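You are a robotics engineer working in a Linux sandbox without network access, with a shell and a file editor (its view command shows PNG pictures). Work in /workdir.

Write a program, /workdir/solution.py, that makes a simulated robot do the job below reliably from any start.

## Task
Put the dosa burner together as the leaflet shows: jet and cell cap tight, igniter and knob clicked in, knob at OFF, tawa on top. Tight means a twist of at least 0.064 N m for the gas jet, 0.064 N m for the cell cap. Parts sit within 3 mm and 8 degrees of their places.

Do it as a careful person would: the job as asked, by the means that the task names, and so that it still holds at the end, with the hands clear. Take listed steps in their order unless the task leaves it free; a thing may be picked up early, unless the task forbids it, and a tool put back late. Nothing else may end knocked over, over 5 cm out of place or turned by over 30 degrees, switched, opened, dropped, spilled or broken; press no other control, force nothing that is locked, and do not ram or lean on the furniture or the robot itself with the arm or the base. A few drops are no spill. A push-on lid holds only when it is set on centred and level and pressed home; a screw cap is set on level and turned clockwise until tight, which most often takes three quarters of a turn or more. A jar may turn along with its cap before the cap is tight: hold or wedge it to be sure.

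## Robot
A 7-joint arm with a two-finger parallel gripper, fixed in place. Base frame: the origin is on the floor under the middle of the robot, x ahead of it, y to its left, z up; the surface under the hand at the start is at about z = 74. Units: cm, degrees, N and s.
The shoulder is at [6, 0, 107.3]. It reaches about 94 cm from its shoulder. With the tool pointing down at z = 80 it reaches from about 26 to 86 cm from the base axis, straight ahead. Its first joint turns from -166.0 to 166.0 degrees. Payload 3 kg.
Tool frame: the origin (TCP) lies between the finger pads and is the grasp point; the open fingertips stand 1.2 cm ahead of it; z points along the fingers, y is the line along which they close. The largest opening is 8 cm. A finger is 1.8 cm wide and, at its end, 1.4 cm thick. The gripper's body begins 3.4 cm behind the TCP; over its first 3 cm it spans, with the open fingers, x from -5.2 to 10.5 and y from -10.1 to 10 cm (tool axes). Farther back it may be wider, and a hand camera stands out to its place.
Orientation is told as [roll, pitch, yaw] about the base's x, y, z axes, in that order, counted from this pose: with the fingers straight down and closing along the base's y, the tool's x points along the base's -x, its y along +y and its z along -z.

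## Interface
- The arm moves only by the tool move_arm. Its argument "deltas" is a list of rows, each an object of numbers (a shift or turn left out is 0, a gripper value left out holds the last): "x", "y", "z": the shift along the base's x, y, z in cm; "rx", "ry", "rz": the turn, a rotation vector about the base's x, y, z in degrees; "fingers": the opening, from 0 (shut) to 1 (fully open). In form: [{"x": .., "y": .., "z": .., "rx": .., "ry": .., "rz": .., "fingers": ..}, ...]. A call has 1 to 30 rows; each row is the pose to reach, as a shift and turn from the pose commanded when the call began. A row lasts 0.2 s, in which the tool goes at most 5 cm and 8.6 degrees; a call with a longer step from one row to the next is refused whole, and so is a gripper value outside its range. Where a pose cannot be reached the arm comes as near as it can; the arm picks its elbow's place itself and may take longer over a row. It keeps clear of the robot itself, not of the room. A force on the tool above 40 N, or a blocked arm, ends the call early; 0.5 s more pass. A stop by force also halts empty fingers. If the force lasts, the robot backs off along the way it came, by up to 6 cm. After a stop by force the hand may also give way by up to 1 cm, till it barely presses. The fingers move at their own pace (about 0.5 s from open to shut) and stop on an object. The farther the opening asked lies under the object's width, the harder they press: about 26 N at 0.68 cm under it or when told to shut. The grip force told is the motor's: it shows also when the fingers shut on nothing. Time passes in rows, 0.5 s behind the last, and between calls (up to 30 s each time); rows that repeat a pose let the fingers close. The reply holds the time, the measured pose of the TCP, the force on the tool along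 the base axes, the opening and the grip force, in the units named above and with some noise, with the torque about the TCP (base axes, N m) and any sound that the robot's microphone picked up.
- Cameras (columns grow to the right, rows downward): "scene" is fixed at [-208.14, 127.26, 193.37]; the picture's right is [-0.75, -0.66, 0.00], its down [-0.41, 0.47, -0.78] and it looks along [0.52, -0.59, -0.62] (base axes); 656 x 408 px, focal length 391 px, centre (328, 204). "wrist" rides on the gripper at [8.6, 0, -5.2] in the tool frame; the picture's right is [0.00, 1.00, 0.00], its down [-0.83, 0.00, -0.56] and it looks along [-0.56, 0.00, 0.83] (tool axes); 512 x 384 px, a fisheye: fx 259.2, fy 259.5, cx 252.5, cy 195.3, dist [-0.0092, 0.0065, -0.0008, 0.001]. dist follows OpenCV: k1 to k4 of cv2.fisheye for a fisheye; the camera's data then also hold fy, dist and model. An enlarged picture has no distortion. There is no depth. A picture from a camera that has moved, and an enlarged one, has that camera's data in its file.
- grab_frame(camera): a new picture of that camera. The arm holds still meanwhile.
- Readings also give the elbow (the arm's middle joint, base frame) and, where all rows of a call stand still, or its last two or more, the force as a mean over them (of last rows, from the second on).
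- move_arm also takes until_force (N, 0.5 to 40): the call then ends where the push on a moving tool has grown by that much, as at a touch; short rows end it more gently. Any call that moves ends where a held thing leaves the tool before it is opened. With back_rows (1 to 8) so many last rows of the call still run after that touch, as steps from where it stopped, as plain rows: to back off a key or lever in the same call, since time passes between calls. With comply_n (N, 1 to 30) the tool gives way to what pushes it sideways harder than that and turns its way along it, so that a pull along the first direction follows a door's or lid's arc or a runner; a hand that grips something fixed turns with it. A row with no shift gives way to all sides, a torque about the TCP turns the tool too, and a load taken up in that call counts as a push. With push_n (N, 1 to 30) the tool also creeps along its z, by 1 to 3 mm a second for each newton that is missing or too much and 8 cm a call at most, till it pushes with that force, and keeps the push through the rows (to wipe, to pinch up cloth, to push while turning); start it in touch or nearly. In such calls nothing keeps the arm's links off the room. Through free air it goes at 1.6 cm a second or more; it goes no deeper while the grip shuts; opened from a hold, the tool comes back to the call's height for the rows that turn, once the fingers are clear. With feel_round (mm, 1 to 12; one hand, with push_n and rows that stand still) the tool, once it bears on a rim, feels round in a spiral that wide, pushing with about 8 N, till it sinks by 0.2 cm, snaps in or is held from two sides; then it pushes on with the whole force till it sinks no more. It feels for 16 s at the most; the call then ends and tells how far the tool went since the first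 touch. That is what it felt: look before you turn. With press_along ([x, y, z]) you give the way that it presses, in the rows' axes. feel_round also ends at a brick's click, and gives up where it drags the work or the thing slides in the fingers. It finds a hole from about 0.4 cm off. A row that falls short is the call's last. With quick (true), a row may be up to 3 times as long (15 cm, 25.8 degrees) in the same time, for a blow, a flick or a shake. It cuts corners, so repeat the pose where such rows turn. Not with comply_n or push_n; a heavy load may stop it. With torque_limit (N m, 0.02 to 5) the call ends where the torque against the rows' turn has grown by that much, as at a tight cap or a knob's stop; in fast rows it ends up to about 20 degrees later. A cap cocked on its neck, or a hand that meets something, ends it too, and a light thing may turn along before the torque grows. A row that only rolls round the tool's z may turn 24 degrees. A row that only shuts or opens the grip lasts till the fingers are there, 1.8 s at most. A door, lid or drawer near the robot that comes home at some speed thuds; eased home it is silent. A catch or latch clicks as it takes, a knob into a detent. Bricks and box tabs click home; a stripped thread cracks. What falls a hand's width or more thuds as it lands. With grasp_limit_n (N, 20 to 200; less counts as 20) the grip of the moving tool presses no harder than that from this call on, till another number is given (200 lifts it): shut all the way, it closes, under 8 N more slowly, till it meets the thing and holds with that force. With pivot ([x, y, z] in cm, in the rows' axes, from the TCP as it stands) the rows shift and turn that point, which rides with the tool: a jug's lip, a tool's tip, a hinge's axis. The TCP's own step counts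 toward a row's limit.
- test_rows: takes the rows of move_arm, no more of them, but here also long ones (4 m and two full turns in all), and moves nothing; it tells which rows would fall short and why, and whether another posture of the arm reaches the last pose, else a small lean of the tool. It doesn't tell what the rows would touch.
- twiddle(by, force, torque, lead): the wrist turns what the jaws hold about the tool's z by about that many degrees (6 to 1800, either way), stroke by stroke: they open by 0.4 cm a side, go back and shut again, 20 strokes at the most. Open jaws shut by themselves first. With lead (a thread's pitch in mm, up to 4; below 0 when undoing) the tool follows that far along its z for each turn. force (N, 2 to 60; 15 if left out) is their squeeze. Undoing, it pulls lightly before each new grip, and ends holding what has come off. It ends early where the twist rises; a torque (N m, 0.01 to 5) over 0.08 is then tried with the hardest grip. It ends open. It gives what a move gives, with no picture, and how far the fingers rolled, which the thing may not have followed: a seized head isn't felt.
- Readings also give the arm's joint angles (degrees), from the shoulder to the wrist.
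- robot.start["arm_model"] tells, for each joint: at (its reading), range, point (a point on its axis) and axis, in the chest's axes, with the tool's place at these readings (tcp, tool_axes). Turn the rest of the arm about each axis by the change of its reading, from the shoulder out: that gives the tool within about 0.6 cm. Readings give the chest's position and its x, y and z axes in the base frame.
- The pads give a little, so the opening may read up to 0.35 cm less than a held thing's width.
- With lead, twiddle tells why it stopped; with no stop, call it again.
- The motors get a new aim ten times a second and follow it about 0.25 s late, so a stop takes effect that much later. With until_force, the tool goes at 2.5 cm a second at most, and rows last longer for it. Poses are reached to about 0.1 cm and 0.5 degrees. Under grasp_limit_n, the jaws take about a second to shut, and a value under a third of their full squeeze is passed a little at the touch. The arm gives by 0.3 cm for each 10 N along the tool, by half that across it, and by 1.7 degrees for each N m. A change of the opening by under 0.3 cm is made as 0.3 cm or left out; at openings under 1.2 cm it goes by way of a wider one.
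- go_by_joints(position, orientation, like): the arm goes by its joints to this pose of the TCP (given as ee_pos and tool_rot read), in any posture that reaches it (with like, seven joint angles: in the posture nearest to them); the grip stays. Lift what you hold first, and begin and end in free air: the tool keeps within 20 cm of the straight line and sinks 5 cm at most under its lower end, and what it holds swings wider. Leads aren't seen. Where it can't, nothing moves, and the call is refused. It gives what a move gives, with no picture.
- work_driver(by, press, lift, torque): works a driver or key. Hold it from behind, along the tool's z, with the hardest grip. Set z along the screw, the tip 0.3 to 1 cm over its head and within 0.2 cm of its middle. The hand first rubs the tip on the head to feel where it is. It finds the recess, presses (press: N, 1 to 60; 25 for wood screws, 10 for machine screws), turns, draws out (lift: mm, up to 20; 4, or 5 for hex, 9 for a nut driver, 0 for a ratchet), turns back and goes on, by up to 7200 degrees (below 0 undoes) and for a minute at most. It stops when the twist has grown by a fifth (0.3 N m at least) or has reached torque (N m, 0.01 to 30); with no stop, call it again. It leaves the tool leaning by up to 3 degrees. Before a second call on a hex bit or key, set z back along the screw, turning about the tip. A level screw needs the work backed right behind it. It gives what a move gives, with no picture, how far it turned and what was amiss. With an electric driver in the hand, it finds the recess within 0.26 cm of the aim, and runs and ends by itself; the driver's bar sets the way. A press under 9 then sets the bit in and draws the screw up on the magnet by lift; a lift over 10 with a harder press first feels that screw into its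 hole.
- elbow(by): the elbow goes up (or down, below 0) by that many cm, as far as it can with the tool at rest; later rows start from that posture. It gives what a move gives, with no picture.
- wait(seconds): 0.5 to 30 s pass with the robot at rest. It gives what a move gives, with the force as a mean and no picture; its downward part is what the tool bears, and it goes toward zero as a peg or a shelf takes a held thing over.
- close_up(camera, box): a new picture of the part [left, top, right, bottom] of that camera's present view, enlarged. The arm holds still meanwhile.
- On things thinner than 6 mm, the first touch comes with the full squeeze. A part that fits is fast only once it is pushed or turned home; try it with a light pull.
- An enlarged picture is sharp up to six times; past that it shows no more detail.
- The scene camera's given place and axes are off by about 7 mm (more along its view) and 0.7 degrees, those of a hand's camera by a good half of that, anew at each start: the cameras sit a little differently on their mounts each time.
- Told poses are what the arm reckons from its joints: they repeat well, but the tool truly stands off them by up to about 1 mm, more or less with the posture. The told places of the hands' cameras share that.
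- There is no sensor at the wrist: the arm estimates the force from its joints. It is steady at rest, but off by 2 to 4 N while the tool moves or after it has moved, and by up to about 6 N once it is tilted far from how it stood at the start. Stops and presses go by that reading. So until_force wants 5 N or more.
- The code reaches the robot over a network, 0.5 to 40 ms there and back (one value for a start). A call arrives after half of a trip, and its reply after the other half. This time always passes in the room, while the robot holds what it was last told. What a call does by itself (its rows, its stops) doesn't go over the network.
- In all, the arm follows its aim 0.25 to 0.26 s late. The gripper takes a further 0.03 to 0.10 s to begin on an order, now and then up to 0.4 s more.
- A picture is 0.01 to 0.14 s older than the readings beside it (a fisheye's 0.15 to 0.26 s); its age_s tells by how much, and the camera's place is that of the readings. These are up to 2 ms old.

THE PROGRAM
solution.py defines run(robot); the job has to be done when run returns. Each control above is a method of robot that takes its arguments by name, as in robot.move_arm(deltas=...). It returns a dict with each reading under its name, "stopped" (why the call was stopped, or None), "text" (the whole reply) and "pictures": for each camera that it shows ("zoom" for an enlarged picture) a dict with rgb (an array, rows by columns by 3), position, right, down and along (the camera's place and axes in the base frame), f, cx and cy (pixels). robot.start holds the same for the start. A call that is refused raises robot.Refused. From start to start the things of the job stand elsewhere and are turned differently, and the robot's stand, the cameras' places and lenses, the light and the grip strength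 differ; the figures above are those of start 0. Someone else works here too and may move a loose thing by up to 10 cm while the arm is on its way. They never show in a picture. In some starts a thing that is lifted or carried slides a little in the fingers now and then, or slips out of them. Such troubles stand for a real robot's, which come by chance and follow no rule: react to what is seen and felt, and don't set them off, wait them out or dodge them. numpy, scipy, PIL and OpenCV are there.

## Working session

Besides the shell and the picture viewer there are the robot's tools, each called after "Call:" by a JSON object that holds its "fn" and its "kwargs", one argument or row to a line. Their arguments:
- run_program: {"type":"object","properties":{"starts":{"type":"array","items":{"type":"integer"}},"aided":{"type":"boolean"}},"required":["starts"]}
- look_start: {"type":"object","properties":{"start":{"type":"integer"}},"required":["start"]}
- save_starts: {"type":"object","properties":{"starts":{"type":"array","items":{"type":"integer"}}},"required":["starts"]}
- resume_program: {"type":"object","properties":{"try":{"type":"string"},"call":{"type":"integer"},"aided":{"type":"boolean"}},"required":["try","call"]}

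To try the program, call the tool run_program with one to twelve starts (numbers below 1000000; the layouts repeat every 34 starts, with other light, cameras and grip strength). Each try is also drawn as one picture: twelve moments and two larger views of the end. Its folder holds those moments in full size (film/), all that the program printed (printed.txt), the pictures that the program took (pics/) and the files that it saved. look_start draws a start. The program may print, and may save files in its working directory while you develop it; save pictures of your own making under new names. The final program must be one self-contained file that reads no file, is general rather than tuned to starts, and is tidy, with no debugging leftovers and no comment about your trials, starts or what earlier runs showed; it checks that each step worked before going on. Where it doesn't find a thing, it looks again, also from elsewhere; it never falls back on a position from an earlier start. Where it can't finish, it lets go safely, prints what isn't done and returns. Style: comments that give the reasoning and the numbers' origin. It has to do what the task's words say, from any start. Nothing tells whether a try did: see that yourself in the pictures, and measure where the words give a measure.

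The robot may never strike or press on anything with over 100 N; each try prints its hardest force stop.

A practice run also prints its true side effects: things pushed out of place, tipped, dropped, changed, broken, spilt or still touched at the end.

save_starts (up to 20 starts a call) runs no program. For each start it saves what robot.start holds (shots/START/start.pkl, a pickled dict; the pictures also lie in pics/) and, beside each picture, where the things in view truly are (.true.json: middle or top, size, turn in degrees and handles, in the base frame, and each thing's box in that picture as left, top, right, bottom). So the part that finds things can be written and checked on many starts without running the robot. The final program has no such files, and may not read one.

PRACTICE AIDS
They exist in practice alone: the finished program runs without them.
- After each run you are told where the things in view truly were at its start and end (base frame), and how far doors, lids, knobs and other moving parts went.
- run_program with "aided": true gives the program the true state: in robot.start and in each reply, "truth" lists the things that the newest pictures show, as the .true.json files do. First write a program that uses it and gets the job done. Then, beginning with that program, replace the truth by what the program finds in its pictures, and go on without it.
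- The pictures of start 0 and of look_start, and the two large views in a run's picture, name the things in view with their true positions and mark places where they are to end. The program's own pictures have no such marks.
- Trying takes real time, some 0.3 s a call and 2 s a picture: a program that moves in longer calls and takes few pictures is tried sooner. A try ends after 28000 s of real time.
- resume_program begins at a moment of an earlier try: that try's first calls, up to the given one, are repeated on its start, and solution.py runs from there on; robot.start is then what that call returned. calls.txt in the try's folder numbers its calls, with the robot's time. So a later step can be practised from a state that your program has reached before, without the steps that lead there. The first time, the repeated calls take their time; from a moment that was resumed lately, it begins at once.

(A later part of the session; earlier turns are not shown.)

Call:
{"fn": "run_program", "kwargs": {
  "starts": [0],
  "aided": true
}}

```text
start 0: the program ran to its end; ended at 161 s after 52 calls; force stops 0; side effects: none; picture: runs/010_start0/film.png
truly, at the start (base frame, cm): steel burner body middle [49.6, 39.7, 78.7], turned -45.0 degrees; drip pan middle [14.9, 59.9, 75.7], turned -131.0 degrees; burner cup middle [38.5, 57.0, 76.3], turned -46.0 degrees; flame ring middle [32.4, 51.0, 75.8], turned -46.0 degrees; burner top middle [29.7, 43.3, 75.7], turned 43.0 degrees; round pan stand middle [33.2, 73.1, 78.0], turned -46.0 degrees; igniter cell middle [74.2, 8.6, 77.5], turned -40.0 degrees; black iron tawa middle [71.5, 20.2, 77.4], turned -130.0 degrees; gas jet middle [29.1, 55.0, 75.7], turned -41.0 degrees; spark igniter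 middle [44.4, 67.2, 75.6], turned 65.0 degrees; gas knob middle [68.9, 3.3, 76.2], turned -40.0 degrees; cell cap middle [56.6, 14.9, 75.9], turned -40.0 degrees; parts board middle [71.1, 19.7, 75.1], turned -40.0 degrees
truly, at the end (base frame, cm): steel burner body middle [49.5, 39.7, 78.7], turned -45.0 degrees; drip pan middle [14.9, 59.9, 75.7], turned -131.0 degrees; burner cup middle [38.6, 57.0, 76.3], turned -46.0 degrees; flame ring middle [33.8, 50.6, 75.8], turned -39.0 degrees; burner top middle [29.7, 43.3, 75.7], turned 43.0 degrees; round pan stand middle [33.2, 73.1, 78.0], turned -46.0 degrees; black iron tawa middle [71.5, 20.2, 77.4], turned -130.0 degrees; gas jet middle [50.5, 40.6, 83.5], turned -27.0 degrees; spark igniter middle [44.2, 67.3, 75.6], turned 154.0 degrees; cell cap middle [56.6, 14.9, 75.9], turned -40.0 degrees; parts board middle [71.1, 19.7, 75.1], turned -40.0 degrees; parts board middle [30.1, 63.1, 75.1], turned -46.0 degrees; dosa burner leaflet middle [90.8, 49.2, 87.3], turned -42.0 degrees
topped in row 11: the force on the tool changed by as much as was asked; the commanded pose now lies on the row's line, as far along as the tool got
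time: 67.2 | ee_pos: [50.54, 40.78, 84.66] | tool_rot: [-0.1, 0.1, 44.3] | contact_force: [-0.6, -0.8, -0.3] | mean force: [-0.45, -0.67, -0.16] | moment: [-0.02, -0.05, 0.21] | width: 1.5 | finger_force: 25.8
jet foot [-0.067  0.007  1.755]
time: 95.9 | ee_pos: [50.49, 40.75, 84.54] | tool_rot: [-0.2, 0.4, 44.5] | contact_force: [-0.6, 0.0, 0.1] | mean force: [-0.64, 0.05, 0.1] | moment: [0.01, -0.1, 0.15] | width: 2.48 | finger_force: 0.1 | fingers rolled: 360.0 | strokes: 4
time: 95.9
ee_pos: [50.49, 40.75, 84.54]
tool_rot: [-0.2, 0.4, 44.5]
contact_force: [-0.6, 0.0, 0.1]
mean force: [-0.64, 0.05, 0.1]
moment: [0.01, -0.1, 0.15]
width: 2.48
finger_force: 0.1
joint angles: [33.1, 28.6, 9.5, 115.2, -7.8, 37.2, 3.2]
elbow: [23.9, 13.29, 131.18]
chest position: [0.0, -0.0, 107.31]
chest axes: [[1.0, 0.0, 0.0], [0.0, 1.0, 0.0], [0.0, 0.0, 1.0]]
fingers rolled: 360.0
strokes: 4
time: 124.7 | ee_pos: [50.52, 40.8, 84.48] | tool_rot: [-0.7, 0.2, 44.5] | contact_force: [-0.1, -0.1, 0.6] | mean force: [-0.03, -0.13, 0.52] | moment: [-0.02, -0.12, 0.22] | width: 2.48 | finger_force: 0.1 | fingers rolled: 360.0 | strokes: 4
time: 124.7
ee_pos: [50.52, 40.8, 84.48]
tool_rot: [-0.7, 0.2, 44.5]
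contact_force: [-0.1, -0.1, 0.6]
mean force: [-0.03, -0.13, 0.52]
moment: [-0.02, -0.12, 0.22]
width: 2.48
finger_force: 0.1
joint angles: [34.4, 28.6, 8.3, 115.2, -7.8, 36.9, 3.5]
elbow: [23.71, 13.6, 131.1]
chest position: [0.0, -0.0, 107.31]
chest axes: [[1.0, 0.0, 0.0], [0.0, 1.0, 0.0], [0.0, 0.0, 1.0]]
fingers rolled: 360.0
strokes: 4
time: 159.0 | ee_pos: [50.48, 40.76, 84.37] | tool_rot: [-0.5, 0.4, 45.4] | contact_force: [-0.5, 0.7, 0.7] | mean force: [-0.44, 0.67, 0.73] | moment: [-0.11, -0.17, 0.1] | width: 2.48 | finger_force: 0.1 | fingers rolled: 314.0 | strokes: 5 | stopped: the twist at the wrist rose to the torque asked for
time: 159.0
ee_pos: [50.48, 40.76, 84.37]
tool_rot: [-0.5, 0.4, 45.4]
contact_force: [-0.5, 0.7, 0.7]
mean force: [-0.44, 0.67, 0.73]
moment: [-0.11, -0.17, 0.1]
width: 2.48
finger_force: 0.1
joint angles: [34.0, 28.7, 8.7, 115.2, -7.8, 37.0, 2.5]
elbow: [23.81, 13.49, 131.09]
chest position: [0.0, -0.0, 107.31]
chest axes: [[1.0, 0.0, 0.0], [0.0, 1.0, 0.0], [0.0, 0.0, 1.0]]
fingers rolled: 314.0
strokes: 5
stopped: the twist at the wrist rose to the torque asked for
jet [0.033 0.139 1.32 ] 0.7
```

```bash
cd /workdir && ls runs && ls runs/010_start0 | head -80 && cat runs/010_start0/printed.txt | cut -c1-260 | head -120
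```

```text
002_start1
004_start0
005_start0
006_start8
007_start0
008_start0
010_start0
cal1.pkl
cal2.pkl
cal3.pkl
cal4.pkl
cal5.pkl
calls.txt
d001_cal.jpg
d002_cal.jpg
d003_cal.jpg
d004_cal.jpg
d005_cal.jpg
d006_jet.jpg
d007_h0.jpg
d008_h1.jpg
d009_boss.jpg
d010_tw.jpg
d011_done.jpg
film
film.png
h0.pkl
h1.pkl
pics
printed.txt
solution.py
calib [-0.035  0.042  0.126 -0.362 -0.201 -0.232  0.234  0.503  0.03   0.848] [0.6, 0.48, 0.59, 0.69, 0.6]
body [50.569 40.746 81.376] -45.36163124747672
time: 36.0 | ee_pos: [45.57, 35.83, 83.36] | tool_rot: [-0.1, 0.3, 44.5] | contact_force: [0.5, 0.6, -0.4] | mean force: [0.34, 0.77, -0.04] | moment: [-0.16, -0.03, 0.18] | width: 0.0 | finger_force: 20.7
True time: 39.5 | ee_pos: [45.61, 35.86, 82.48] | tool_rot: [-0.1, 0.3, 44.5] | contact_force: [-0.2, 1.1, -0.5] | moment: [-0.23, -0.11, 0.14] | width: 0.0 | finger_force: 20.6 | stopped in row 15: the force on the tool changed by as much as was asked; the co
time: 40.5 | ee_pos: [45.61, 35.86, 82.47] | tool_rot: [-0.1, 0.3, 44.5] | contact_force: [-0.3, 1.1, -0.3] | mean force: [-0.36, 0.99, -0.11] | moment: [-0.22, -0.12, 0.12] | width: 0.0 | finger_force: 20.7
1.0944377780548251
jet [-0.091  0.147 -0.     0.     0.    -0.   ] 0.67
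time: 51.5 | ee_pos: [29.05, 55.29, 76.94] | tool_rot: [-0.3, -0.6, 44.8] | contact_force: [-2.0, 2.0, 20.1] | mean force: [-1.97, 1.95, 20.18] | moment: [-0.41, -0.5, 0.25] | width: 2.55 | finger_force: 0.0
time: 52.9 | ee_pos: [29.05, 55.16, 76.53] | tool_rot: [0.4, -0.2, 44.8] | contact_force: [-1.3, 0.3, 13.1] | mean force: [-1.4, 0.67, 13.78] | moment: [-0.33, -0.09, 0.19] | width: 1.5 | finger_force: 26.0
time: 53.9 | ee_pos: [29.05, 55.16, 76.53] | tool_rot: [0.4, -0.2, 44.8] | contact_force: [-1.2, 0.3, 13.1] | mean force: [-1.27, 0.29, 13.11] | moment: [-0.33, -0.08, 0.19] | width: 1.5 | finger_force: 26.0
[0.043 0.009 1.53 ]
h0 [-0.122 -0.019  1.53 ] [ 0.137  0.096  0.     0.    -0.     0.   ] 0.75
h0 [-0.042 -0.016  1.48 ] [ 0.078  0.042  0.05  -0.     0.    -0.   ] 0.74
h0 [-0.059 -0.016  1.49 ] [ 0.09   0.054  0.04   0.    -0.011 -0.   ] 0.74
h1 [-0.024 -0.028  1.53 ] [ 0.074  0.021 -0.    -0.     0.     0.   ] 0.74
h1 [-0.148 -0.028  1.6  ] [ 0.162  0.109 -0.07   0.    -0.     0.   ] 0.77
h1 [-0.234 -0.026  1.644] [ 0.221  0.171 -0.114  0.395 -0.517 -0.   ] 0.77
boss [-0.034  0.043  0.    -0.     0.     0.   ] 0.51
time: 63.6 | ee_pos: [50.53, 40.75, 85.38] | tool_rot: [-0.1, 0.1, 44.3] | contact_force: [-0.1, -0.3, 1.4] | mean force: [-0.13, -0.28, 1.41] | moment: [-0.05, -0.01, 0.18] | width: 1.5 | finger_force: 26.0
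True time: 66.2 | ee_pos: [50.54, 40.78, 84.66] | tool_rot: [-0.1, 0.1, 44.3] | contact_force: [-0.4, -0.5, -0.1] | moment: [-0.01, -0.04, 0.21] | width: 1.5 | finger_force: 25.7 | stopped in row 11: the force on the tool changed by as much as was asked; the c
time: 67.2 | ee_pos: [50.54, 40.78, 84.66] | tool_rot: [-0.1, 0.1, 44.3] | contact_force: [-0.6, -0.8, -0.3] | mean force: [-0.45, -0.67, -0.16] | moment: [-0.02, -0.05, 0.21] | width: 1.5 | finger_force: 25.8
jet foot [-0.067  0.007  1.755]
time: 95.9 | ee_pos: [50.49, 40.75, 84.54] | tool_rot: [-0.2, 0.4, 44.5] | contact_force: [-0.6, 0.0, 0.1] | mean force: [-0.64, 0.05, 0.1] | moment: [0.01, -0.1, 0.15] | width: 2.48 | finger_force: 0.1 | fingers rolled: 360.0 | strokes: 4
time: 95.9
ee_pos: [50.49, 40.75, 84.54]
tool_rot: [-0.2, 0.4, 44.5]
contact_force: [-0.6, 0.0, 0.1]
mean force: [-0.64, 0.05, 0.1]
moment: [0.01, -0.1, 0.15]
width: 2.48
finger_force: 0.1
joint angles: [33.1, 28.6, 9.5, 115.2, -7.8, 37.2, 3.2]
elbow: [23.9, 13.29, 131.18]
chest position: [0.0, -0.0, 107.31]
chest axes: [[1.0, 0.0, 0.0], [0.0, 1.0, 0.0], [0.0, 0.0, 1.0]]
fingers rolled: 360.0
strokes: 4
time: 124.7 | ee_pos: [50.52, 40.8, 84.48] | tool_rot: [-0.7, 0.2, 44.5] | contact_force: [-0.1, -0.1, 0.6] | mean force: [-0.03, -0.13, 0.52] | moment: [-0.02, -0.12, 0.22] | width: 2.48 | finger_force: 0.1 | fingers rolled: 360.0 | strokes: 4
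time: 124.7
ee_pos: [50.52, 40.8, 84.48]
tool_rot: [-0.7, 0.2, 44.5]
contact_force: [-0.1, -0.1, 0.6]
mean force: [-0.03, -0.13, 0.52]
moment: [-0.02, -0.12, 0.22]
width: 2.48
finger_force: 0.1
joint angles: [34.4, 28.6, 8.3, 115.2, -7.8, 36.9, 3.5]
elbow: [23.71, 13.6, 131.1]
chest position: [0.0, -0.0, 107.31]
chest axes: [[1.0, 0.0, 0.0], [0.0, 1.0, 0.0], [0.0, 0.0, 1.0]]
fingers rolled: 360.0
strokes: 4
time: 159.0 | ee_pos: [50.48, 40.76, 84.37] | tool_rot: [-0.5, 0.4, 45.4] | contact_force: [-0.5, 0.7, 0.7] | mean force: [-0.44, 0.67, 0.73] | moment: [-0.11, -0.17, 0.1] | width: 2.48 | finger_force: 0.1 | fingers rolled: 314.0 | strokes: 5 | stopped: the tw
time: 159.0
ee_pos: [50.48, 40.76, 84.37]
tool_rot: [-0.5, 0.4, 45.4]
contact_force: [-0.5, 0.7, 0.7]
mean force: [-0.44, 0.67, 0.73]
moment: [-0.11, -0.17, 0.1]
width: 2.48
finger_force: 0.1
joint angles: [34.0, 28.7, 8.7, 115.2, -7.8, 37.0, 2.5]
elbow: [23.81, 13.49, 131.09]
chest position: [0.0, -0.0, 107.31]
chest axes: [[1.0, 0.0, 0.0], [0.0, 1.0, 0.0], [0.0, 0.0, 1.0]]
fingers rolled: 314.0
strokes: 5
stopped: the twist at the wrist rose to the torque asked for
jet [0.033 0.139 1.32 ] 0.7
```

```bash
cd /workdir && for f in dev/src/*.py; do echo "#### $f"; cat $f; done
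```

```text
#### dev/src/10_head.py
"""Assemble the dosa burner in the order of its leaflet."""
import cv2
import numpy as np
from scipy.optimize import least_squares
from scipy.spatial.transform import Rotation

UP = np.array([0.0, 0.0, 1.0])
TOOL_DOWN = np.diag([-1.0, 1.0, -1.0])      # tool axes at roll = pitch = yaw = 0


def turn(axis, degrees):
    """Rotation matrix about 'x', 'y', 'z' or about a vector."""
    axis = np.eye(3)["xyz".index(axis)] if isinstance(axis, str) else unit(axis)
    return Rotation.from_rotvec(axis * degrees, degrees=True).as_matrix()


def from_rotvec(degrees):
    return Rotation.from_rotvec(degrees, degrees=True).as_matrix()


def to_rotvec(matrix):
    return Rotation.from_matrix(matrix).as_rotvec(degrees=True)


def unit(v):
    v = np.asarray(v, float)
    return v / (np.linalg.norm(v, axis=-1, keepdims=True) + 1e-12)


def wrap(angle, period=360.0):
    return (angle + period / 2) % period - period / 2


def bearing(v):
    return float(np.degrees(np.arctan2(v[1], v[0])))


def angle_between(a, b):
    return float(np.degrees(np.arccos(np.clip(unit(a) @ unit(b), -1, 1))))


class Pose:
    """A place p and axes R; calling it maps local points into the parent frame."""

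    def __init__(self, p=(0, 0, 0), R=np.eye(3)):
        self.p, self.R = np.array(p, float), np.array(R, float)

    def __call__(self, points):
        return np.asarray(points, float) @ self.R.T + self.p

    def __matmul__(self, other):
        return Pose(self(other.p), self.R @ other.R)

    def inv(self):
        return Pose(-self.R.T @ self.p, self.R.T)

    def moved(self, shift):
        return Pose(self.p + shift, self.R)

    def raised(self, height):
        return self.moved(UP * height)

    @property
    def yaw(self):
        return bearing(self.R[:, 0])

    @property
    def tilt(self):
        return angle_between(self.R[:, 2], UP)


def level(p, yaw=0.0):
    return Pose(p, turn("z", yaw))

#### dev/src/20_shapes.py

# ---------------------------------------------------------------- shapes

class Lathe:
    """A turned solid given by its (radius, height) outline; each corner is a visible rim."""
    CELL = 0.025

    def __init__(self, outline, at=Pose(), plain=()):
        self.outline, self.at, self.back = np.array(outline, float), at, at.inv()
        self.rims = [c for i, c in enumerate(self.outline) if c[0] > 0 and i not in plain]
        self.low = self.outline[:, 1].min()
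        cells = (self.outline - [0, self.low]) / self.CELL + 2
        cells[self.outline[:, 0] == 0, 0] = 0
        mask = np.zeros(cells.max(0).astype(int)[::-1] + 4, np.uint8)
        cv2.fillPoly(mask, [np.round(cells).astype(np.int32)], 1)
        self.mask = cv2.erode(mask, np.ones((3, 3), np.uint8)) > 0   # so a rim never hides itself

    def holds(self, points):
        q = self.back(points)
        col = np.hypot(q[..., 0], q[..., 1]) / self.CELL + 2.5
        row = (q[..., 2] - self.low) / self.CELL + 2.5
        rows, cols = self.mask.shape
        return self.mask[np.clip(row, 0, rows - 1).astype(int), np.clip(col, 0, cols - 1).astype(int)]

    def edges(self, eye, gap):
        """Points and tangents of the rims, and of the two flanks as seen from the eye."""
        out = []
        for r, z in self.rims:
            a = np.linspace(0, 2 * np.pi, int(np.clip(2 * np.pi * r / gap, 8, 90)), endpoint=False)
            out.append((np.c_[r * np.cos(a), r * np.sin(a), 0 * a + z], np.c_[-np.sin(a), np.cos(a), 0 * a]))
        e = self.back(eye)
        for (r0, z0), (r1, z1) in zip(self.outline[:-1], self.outline[1:]):
            if z1 - z0 > 0.4 and abs(r1 - r0) < 0.1 and np.hypot(*e[:2]) > 1.2 * r0 > 0:
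                for side in (-1, 1):
                    a = np.arctan2(e[1], e[0]) + side * np.arccos(r0 / np.hypot(*e[:2]))
                    c, s = np.cos(a), np.sin(a)
                    out.append(segment((r0 * c, r0 * s, z0), (r1 * c, r1 * s, z1), gap))
        return [(self.at(p), t @ self.at.R.T) for p, t in out]


class Block:
    """A box between two corners; its twelve edges are visible unless it is plain."""

    def __init__(self, low, high, at=Pose(), plain=False):
        self.low, self.high = np.minimum(low, high), np.maximum(low, high)
        self.at, self.back, self.plain = at, at.inv(), plain

    def holds(self, points):
        q = self.back(points)
        return np.all((q > self.low + 0.02) & (q < self.high - 0.02), axis=-1)

    def edges(self, eye, gap):
        out = []
        for k in range(0 if self.plain else 3):
            for i in (0, 1):
                for j in (0, 1):
                    a = np.where(np.roll([0, i, j], k), self.high, self.low)
                    b = np.where(np.roll([1, i, j], k), self.high, self.low)
                    out.append(segment(self.at(a), self.at(b), gap))
        return out


class Line:
    """An edge that hides nothing: a print on a face, or the rim of a flat sheet."""

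    def __init__(self, corners):
        self.corners = np.array(corners, float)

    def holds(self, points):
        return np.zeros(points.shape[:-1], bool)

    def edges(self, eye, gap):
        return [segment(a, b, gap) for a, b in zip(self.corners[:-1], self.corners[1:])]


def segment(a, b, gap):
    a, b = np.array(a, float), np.array(b, float)
    n = int(np.clip(np.linalg.norm(b - a) / gap, 1, 40))
    return a + np.outer((np.arange(n) + 0.5) / n, b - a), np.tile(unit(b - a), (n, 1))


def ring_line(x, y, z, radius):
    a = np.linspace(0, 2 * np.pi, 25)
    return Line(np.c_[x + radius * np.cos(a), y + radius * np.sin(a), 0 * a + z])


def inside(shape, points):
    return np.any([solid.holds(points) for solid in shape], axis=0)

#### dev/src/25_parts.py

# Sizes in cm, measured on enlarged side and top views. Each part has its origin in the middle
# of its foot and z up. The body's origin is on its top sheet under the burner's axis, with
# y towards the igniter's socket.
TABLE_Z, BOARD_Z, SHEET_Z = 74.0, 75.0, 81.25
SOCKET_XY, TUBE_XY, STEM_XY = (0.0, 4.25), (-7.2, -12.33), (7.2, -12.33)
SHEET_X, SHEET_FRONT, SHEET_BACK = 12.0, -16.0, 10.95

BOSS = [Lathe([(0, 0), (2.45, 0), (2.45, 0.4), (2.3, 0.56), (1.2, 0.56), (1.2, 1.39), (1.05, 1.56),
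               (0.3, 1.56), (0.3, 2.1), (0.2, 2.24), (0, 2.24)])]
SOCKET = [Lathe([(0, 0), (0.69, 0), (0.69, 0.95), (0.39, 1.0), (0.33, 0.92), (0.33, 0.05), (0, 0.05)],
                Pose((*SOCKET_XY, 0)), plain=(5,))]
TUBE = [Lathe([(0.75, 0), (1.05, 0), (1.05, 0.65), (0.81, 0.69), (0.75, 0.58)], Pose((*TUBE_XY, 0)), plain=(0,))]
STEM = [Lathe([(0, 0), (0.8, 0), (0.8, 0.13), (0.3, 0.17), (0.3, 0.86), (0.2, 0.98), (0, 0.98)],
              Pose((*STEM_XY, 0)))]
SHEET = [Line([(s * SHEET_X, SHEET_FRONT + 2.5, -0.1), (s * SHEET_X, SHEET_BACK - 2.5, -0.1)]) for s in (-1, 1)] + \
        [Line([(2.5 - SHEET_X, y, -0.1), (SHEET_X - 2.5, y, -0.1)]) for y in (SHEET_FRONT, SHEET_BACK)]
HANDLE = Pose((14.2, 0, 2.1), turn("y", 81.5))

SHAPES = {
    "jet": [Lathe([(0, 0), (0.78, 0.02), (0.78, 1.26), (0.63, 1.26), (0.35, 1.5), (0, 1.57)], plain=(4,))],
    "pan": [Lathe([(2.5, 0), (7.8, 0), (7.8, 0.6), (7.43, 0.57), (7.4, 0.3), (2.87, 0.3), (2.85, 1.33), (2.5, 1.31)]),
            ring_line(*SOCKET_XY, 0.3, 0.83)],
    "igniter": [Lathe([(0, 0), (0.21, 0), (0.29, 0.1), (0.29, 0.9), (0.6, 0.9), (0.6, 2.65), (0.45, 2.8), (0.11, 2.8),
                       (0.11, 3.4), (0, 3.4)])],
    "cup": [Lathe([(1.26, 0), (2.0, 0.08), (2.0, 1.5), (2.9, 1.5), (2.9, 2.6), (2.23, 2.56), (2.2, 1.9),
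                   (1.27, 1.86)])],
    "ring": [Lathe([(1.48, 0.05), (2.0, 0), (2.15, 0.78), (2.95, 0.78), (2.95, 1.68), (1.53, 1.69)])],
    "top": [Lathe([(0, 0), (1.45, 0), (1.45, 0.6), (2.1, 0.6), (2.1, 1.3), (1.2, 1.5), (0, 1.6)], plain=(5,))],
    "cell": [Lathe([(0, 0), (0.7, 0), (0.7, 3.6), (0.7, 4.85), (0.26, 4.9), (0.26, 5.0), (0, 5.0)], plain=(4,))],
    "cap": [Lathe([(0, 0), (1.43, 0.03), (1.41, 1.78), (0, 1.78)])],
    "knob": [Lathe([(0, 0), (1.78, 0), (1.79, 0.85), (1.68, 0.9), (0, 0.9)]),
             Block((-0.56, -1.66, 1.0), (0.56, 1.66, 2.42)),
             Line([(-0.1, 0.35, 2.51), (0.1, 0.35, 2.51), (0.1, 1.47, 2.51), (-0.1, 1.47, 2.51), (-0.1, 0.35, 2.51)])],
    "stand": [Lathe([(8.1, 0), (8.8, 0), (8.8, 0.7), (8.1, 0.7)])] +
             [Block(low, high, level((0, 0, 0), yaw)) for yaw in (45, 135, 225, 315)
              for low, high in (((3.65, -0.3, 4.7), (8.8, 0.3, 5.95)), ((8.1, -0.33, 0.7), (8.8, 0.33, 4.7)))],
    "tawa": [Lathe([(0, 0), (6, 0), (11.5, 0.85), (0, 0.85)], plain=(1,)),
             Lathe([(0, 0), (1.05, 0), (1.22, 1.2), (1.25, 9.3), (0.8, 10.7), (0, 10.7)], HANDLE, plain=(2, 3)),
             Block((11.5, -1.1, 1.0), (14.2, 1.1, 1.5), plain=True)],
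}

#### dev/src/30_vision.py

# ---------------------------------------------------------------- fitting shapes to pictures

class View:
    """A wrist picture with its camera. mount is the correction of the told camera place:
    a turn (degrees) and a shift (cm), both in the camera's own axes."""

    def __init__(self, picture, mount, tool=None, width=8.0):
        self.data, self.rgb, self.tool, self.width = picture, picture["rgb"], tool, width
        u, _, vt = np.linalg.svd(np.column_stack([picture[k] for k in ("right", "down", "along")]))
        self.told = Pose(picture["position"], u @ vt)
        self.fisheye = picture.get("model") == "fisheye"
        self.focal = np.array([picture["f"], picture.get("fy", picture["f"])])
        self.centre = np.array([picture["cx"], picture["cy"]])
        self.remount(mount)
        # On a log scale an edge is as strong in shade as in light; the offset tames dark grain.
        self.log = cv2.GaussianBlur(np.log(self.rgb.astype(np.float32) + 25), (0, 0), 0.7 if self.fisheye else 1.2)

    def remount(self, mount):
        self.camera = self.told @ Pose(mount[3:], from_rotvec(mount[:3]))

    def project(self, points):
        q = (np.asarray(points) - self.camera.p) @ self.camera.R
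        if not self.fisheye:
            return self.centre + self.focal * q[..., :2] / np.maximum(q[..., 2:], 0.1)
        return self.centre + self.focal * fisheye_map(q, self.data["dist"])

    def pixels_per_cm(self, point):
        return self.focal[0] / np.linalg.norm(point - self.camera.p)

    def covers(self, uv, margin=2):
        rows, cols = self.rgb.shape[:2]
        ok = np.all((uv > margin) & (uv < np.array([cols, rows]) - 1 - margin), axis=-1)
        return ok & (np.linalg.norm(uv - self.centre, axis=-1) < FISHEYE_RIM) if self.fisheye else ok

    def behind_hand(self, points):
        """Which points the fingers or the palm hide."""
        if self.tool is None:
            return np.zeros(points.shape[:-1], bool)
        back = self.tool.inv()
        eye = back(self.camera.p)
        ray = back(points) - eye
        hidden = np.zeros(points.shape[:-1], bool)
        for low, high in hand_boxes(self.width):
            a, b = (low - eye) / (ray + 1e-9), (high - eye) / (ray + 1e-9)
            enter, leave = np.minimum(a, b).max(-1), np.maximum(a, b).min(-1)
            hidden |= (enter < leave) & (enter < 1) & (leave > 0)
        return hidden

    def sample(self, image, uv):
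        uv = uv.astype(np.float32)
        flat = uv.reshape(-1, uv.shape[-2], 2)
        out = cv2.remap(image, flat[..., 0], flat[..., 1], cv2.INTER_LINEAR, borderMode=cv2.BORDER_REPLICATE)
        return out.reshape(uv.shape[:-1] + image.shape[2:])


FISHEYE_RIM = 270       # px from the centre; the lens darkens beyond


def fisheye_map(q, k):
    r = np.linalg.norm(q[..., :2], axis=-1, keepdims=True) + 1e-9
    t = np.arctan2(r, q[..., 2:])
    return q[..., :2] / r * t * (1 + k[0] * t ** 2 + k[1] * t ** 4 + k[2] * t ** 6 + k[3] * t ** 8)


def hand_boxes(width):
    """Fingertips, their slanted shanks and the palm as boxes in the tool frame."""
    w, boxes = width / 2, [((-2.2, -10.3, -10.0), (2.2, 10.3, -3.3))]
    for inner, outer, back, front, half in ((0, 1.5, -0.9, 1.2, 1.0), (0.7, 2.1, -1.7, -0.6, 1.1), (1.3, 2.9, -3.4, -1.5, 1.2)):
        boxes.append(((-half, w + inner, back), (half, w + outer, front)))
        boxes.append(((-half, -w - outer, back), (half, -w - inner, front)))
    return [(np.array(low), np.array(high)) for low, high in boxes]


SIGHT_STEPS = np.concatenate([np.arange(0.06, 2, 0.08), np.arange(2, 16, 0.25)])


def seen_edges(view, shape, pose, others=()):
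    """Points and tangents (in the shape's frame) of the edges that this view can show."""
    eye = pose.inv()(view.camera.p)
    gap = (2.5 if view.fisheye else 7) / view.pixels_per_cm(pose.p)
    points, tangents = map(np.concatenate, zip(*[e for solid in shape for e in solid.edges(eye, gap)]))
    keep = view.covers(view.project(pose(points))) & ~view.behind_hand(pose(points))
    keep &= np.abs(np.sum(unit(eye - points) * tangents, axis=1)) < 0.93     # not seen end on
    points, tangents = points[keep], tangents[keep]
    sight = points[:, None] + unit(eye - points)[:, None] * SIGHT_STEPS[:, None]
    hidden = inside(shape, sight).any(1)
    for other, place in others:
        hidden |= inside(other, (place.inv() @ pose)(sight)).any(1)
    return points[~hidden], tangents[~hidden]


def normals_in(view, pose, points, tangents):
    uv = view.project(pose(points))
    along = unit(view.project(pose(points + 0.01 * tangents)) - uv)
    return uv, np.c_[-along[:, 1], along[:, 0]]


EDGE_STEP = 0.06        # a step in log brightness that counts as half an edge


def edge_profiles(view, uv, normal, reach):
    """Edge strength (0 to 1) at every half pixel up to reach to either side of each point."""
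    offsets = np.arange(-2 * int(reach) - 4, 2 * int(reach) + 5) / 2
    along = np.c_[normal[:, 1], -normal[:, 0]] * (1 if view.fisheye else 2)
    line = uv[:, None] + normal[:, None] * offsets[:, None]
    colours = sum(view.sample(view.log, line + k * along[:, None]) for k in (-1, 0, 1)) / 3
    step = np.linalg.norm(colours[:, 4:] - colours[:, :-4], axis=-1)
    return offsets[2:-2], step


def nearest_edges(view, uv, normal, reach):
    """Offset along the normal of the best edge near each point, and that edge's strength."""
    offsets, step = edge_profiles(view, uv, normal, reach)
    left, mid, right = step[:, :-2], step[:, 1:-1], step[:, 2:]
    strength = mid / (mid + EDGE_STEP) * ((mid >= left) & (mid > right))
    best = np.argmax(strength * np.exp(-0.5 * (offsets[1:-1] / reach) ** 2), axis=1)
    pick = np.arange(len(uv)), best
    fine = 0.25 * (left[pick] - right[pick]) / np.minimum(left[pick] - 2 * mid[pick] + right[pick], -1e-9)
    return offsets[1:-1][best] + np.clip(fine, -0.5, 0.5), strength[pick]


def nudged(pose, step, pivot):
    """The pose shifted by step[:3] and turned by step[3:] about its own point pivot."""
    R = from_rotvec(step[3:]) @ pose.R
    return Pose(pose(pivot) + step[:3] - R @ pivot, R)


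def adjust(sights, spread, reaches):
    """Least-squares fit of len(spread) unknowns (prior: 0 +- spread) to the pictures' edges.
    sights(x) lists (view, shape, pose, others). reaches: how far (cm) each round looks."""
    spread = np.asarray(spread, float)
    x = np.zeros(len(spread))
    for reach in reaches:
        matches = []
        for view, shape, pose, others in sights(x * spread):
            points, tangents = seen_edges(view, shape, pose, others)
            if len(points) < 3:
                matches.append(None)
                continue
            uv, normal = normals_in(view, pose, points, tangents)
            px = max(1.5, reach * view.pixels_per_cm(pose(points.mean(0))))
            offset, strength = nearest_edges(view, uv, normal, px)
            matches.append((points, uv + normal * offset[:, None], normal, strength ** 2, px / 2))
        if not any(matches):
            break

        def misfit(y):
            return np.concatenate([np.sum((view.project(pose(m[0])) - m[1]) * m[2], axis=1) / m[4]
                                   for (view, _, pose, _), m in zip(sights(y * spread), matches) if m])

        strength = np.concatenate([m[3] for m in matches if m])
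        r = misfit(x)
        J = np.column_stack([(misfit(x + 1e-3 * e) - r) / 1e-3 for e in np.eye(len(x))])
        dx = np.zeros(len(x))
        for _ in range(4):      # reweighting lets stray matches lose their pull
            w = strength / (1 + (r + J @ dx) ** 2) ** 2
            dx = -np.linalg.solve(J.T @ (J * w[:, None]) + np.eye(len(x)), J.T @ (r * w) + x)
        x = x + dx
    return x * spread


def support(view, shape, pose, others=()):
    """Mean strength of the picture's edges right on the shape's edges, and their number."""
    points, tangents = seen_edges(view, shape, pose, others)
    if len(points) < 8:
        return 0.0, len(points)
    uv, normal = normals_in(view, pose, points, tangents)
    slack = max(1.0, 0.04 * view.pixels_per_cm(pose(points.mean(0))))
    offset, strength = nearest_edges(view, uv, normal, 2 * slack)
    return float(np.mean(strength * np.exp(-0.5 * (offset / slack) ** 2))), len(points)

#### dev/src/50_arm.py

# ---------------------------------------------------------------- the arm

SHOULDER = np.array([6.0, 0.0, 107.3])
TIP = 1.2                   # the fingertips stand this far ahead of the TCP
FULL_WIDTH = 8.0
# The wrist camera in the tool frame, as the robot's description gives it.
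CAMERA = Pose((8.6, 0, -5.2), np.column_stack([(0, 1, 0), (-0.827, 0, -0.562), (-0.562, 0, 0.827)]))


class Trouble(Exception):
    """A step did not go as it should."""


def azimuth(p):
    return bearing(p - SHOULDER)


def tool_pose(p, yaw, pitch=0.0):
    """Fingers down, the camera behind them as seen along yaw; pitch > 0 points them ahead."""
    return Pose(p, turn("z", yaw) @ turn("y", -pitch) @ TOOL_DOWN)


def lean_and_yaw(pose):
    """Splits a tool pose into its lean off the vertical (rotation vector) and its yaw. The yaw
    is counted so that it never crosses the last joint's stop, 225 degrees left of the arm."""
    z = pose.R[:, 2]
    lean = unit(np.cross(-UP, z)) * angle_between(-UP, z)
    yaw = bearing(-(from_rotvec(lean).T @ pose.R)[:, 0])
    middle = azimuth(pose.p) + 45
    return lean, middle + wrap(yaw - middle)


def stretch(pose):
    """Distance from shoulder to wrist. By the arm model the wrist lies 20.7 behind the TCP and
    8.8 beside the tool's axis, and the elbow is straight at 71.9."""
    d = pose((0, 0, -20.7)) - SHOULDER
    along = d @ pose.R[:, 2]
    return float(np.hypot(along, np.sqrt(d @ d - along ** 2) - 8.8))


def reachable(pose):
    twist = lean_and_yaw(pose)[1] - azimuth(pose.p)     # the last joint allows -119 to 209
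    return stretch(pose) < 71.0 and -100 < twist < 190


class Arm:
    """Turns goals in the base frame into calls, and keeps the latest readings."""

    def __init__(self, robot):
        self.robot = robot
        self.mount = np.zeros(6)
        self.read(robot.start)
        self.aim = self.tool        # the pose last commanded, from which rows count

    def read(self, reply):
        self.reply = reply
        R = Rotation.from_euler("xyz", reply["tool_rot"], degrees=True).as_matrix() @ TOOL_DOWN
        self.tool = Pose(reply["ee_pos"], R)
        self.width = reply["width"]
        self.force = np.array(reply.get("mean force", reply["contact_force"]), float)
        return reply

    def call(self, name, **arguments):
        """A control that leaves the arm at a pose of its own choosing."""
        reply = self.read(getattr(self.robot, name)(**arguments))
        self.aim = self.tool
        return reply

    def follow(self, poses, width=None, **options):
        """One row for each pose. Returns why the arm stopped early, or None."""
        for first in range(0, len(poses), 20):      # 20 rows stay under half a turn
            batch = poses[first:first + 20]
            rows = [dict(zip(("x", "y", "z", "rx", "ry", "rz"),
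                             map(float, np.r_[p.p - self.aim.p, to_rotvec(p.R @ self.aim.R.T)]))) for p in batch]
            if width is not None:
                for row in rows:
                    row["fingers"] = float(np.clip(width / FULL_WIDTH, 0, 1))
            reply = self.read(self.robot.move_arm(deltas=rows, **options))
            self.aim = batch[-1]
            if reply["stopped"] or "out of reach" in reply["text"]:
                self.aim = self.tool
                return reply["stopped"] or "out of reach"
            if "push_n" in options or "comply_n" in options:
                self.aim = self.tool
        return None

    def path(self, start, goal, speed, ease=True, pivot=(0, 0, 0)):
        """Rows along a straight line of the tool's point pivot; speed in cm/s."""
        (lean0, yaw0), (lean1, yaw1) = lean_and_yaw(start), lean_and_yaw(goal)
        a, b = start(pivot), goal(pivot)
        degrees = abs(yaw1 - yaw0) + np.linalg.norm(lean1 - lean0)
        rows = max(np.linalg.norm(b - a) / (0.2 * speed), degrees / min(7.5, 0.6 * speed), 1)
        n = int(np.ceil(rows * (1.25 if ease else 1)))
        pace = np.minimum(1, np.minimum(np.arange(n) + 0.5, n - 0.5 - np.arange(n)) / (0.2 * n)) if ease else np.ones(n)
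        poses = []
        for s in np.cumsum(pace) / pace.sum():
            R = from_rotvec(lean0 + s * (lean1 - lean0)) @ turn("z", yaw0 + s * (yaw1 - yaw0)) @ TOOL_DOWN
            poses.append(Pose(a + s * (b - a) - R @ pivot, R))
        return poses

    def move(self, *goals, speed=22.0, width=None, pivot=(0, 0, 0)):
        """Through free air, by way of all goals."""
        poses = []
        for goal in goals:
            poses += self.path(poses[-1] if poses else self.aim, goal, speed, pivot=pivot)
        why = self.follow(poses, width)
        if why:
            raise Trouble(f"the arm stopped on its way: {why}")

    def settle(self):
        """Lets the arm come to rest and takes out what is left of its lag."""
        goal = self.aim
        self.wait()
        if np.linalg.norm(self.tool.p - goal.p) > 0.02 or np.linalg.norm(to_rotvec(self.tool.R @ goal.R.T)) > 0.25:
            self.aim = self.tool
            self.follow([goal] * 3)

    def wait(self, seconds=0.5):
        return self.read(self.robot.wait(seconds=seconds))

    def lower(self, distance, force, speed=0.8):
        """Straight down till the push has grown by force. True if it did."""
        return bool(self.follow(self.path(self.aim, self.aim.raised(-distance), speed, ease=False), until_force=force))

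    def grip(self, width, **options):
        self.follow([self.aim] * 3, width, **options)

    def picture(self):
        picture = self.robot.grab_frame(camera="wrist")["pictures"]["wrist"]
        return View(picture, self.mount, self.tool, self.width)

    def close_up(self, points, margin):
        """An enlarged picture that holds these points and margin cm round them."""
        lens = self.robot.start["pictures"]["wrist"]
        camera = self.tool @ CAMERA @ Pose(self.mount[3:], from_rotvec(self.mount[:3]))
        q = camera.inv()(np.reshape(points, (-1, 3)))
        uv = np.array([lens["cx"], lens["cy"]]) + lens["f"] * fisheye_map(q, lens["dist"])
        pad = (margin * lens["f"] / np.linalg.norm(q, axis=1))[:, None]
        size = np.array(lens["rgb"].shape[1::-1])
        low, high = (uv - pad).min(0), (uv + pad).max(0)
        half = np.clip((high - low).max() / 2, 40, 180)     # 80 px give the sixfold that is still sharp
        middle = np.clip((low + high) / 2, half, size - half)
        box = [int(v) for v in np.r_[middle - half, middle + half]]
        picture = self.robot.close_up(camera="wrist", box=box)["pictures"]["zoom"]
        return View(picture, self.mount, self.tool, self.width)
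```

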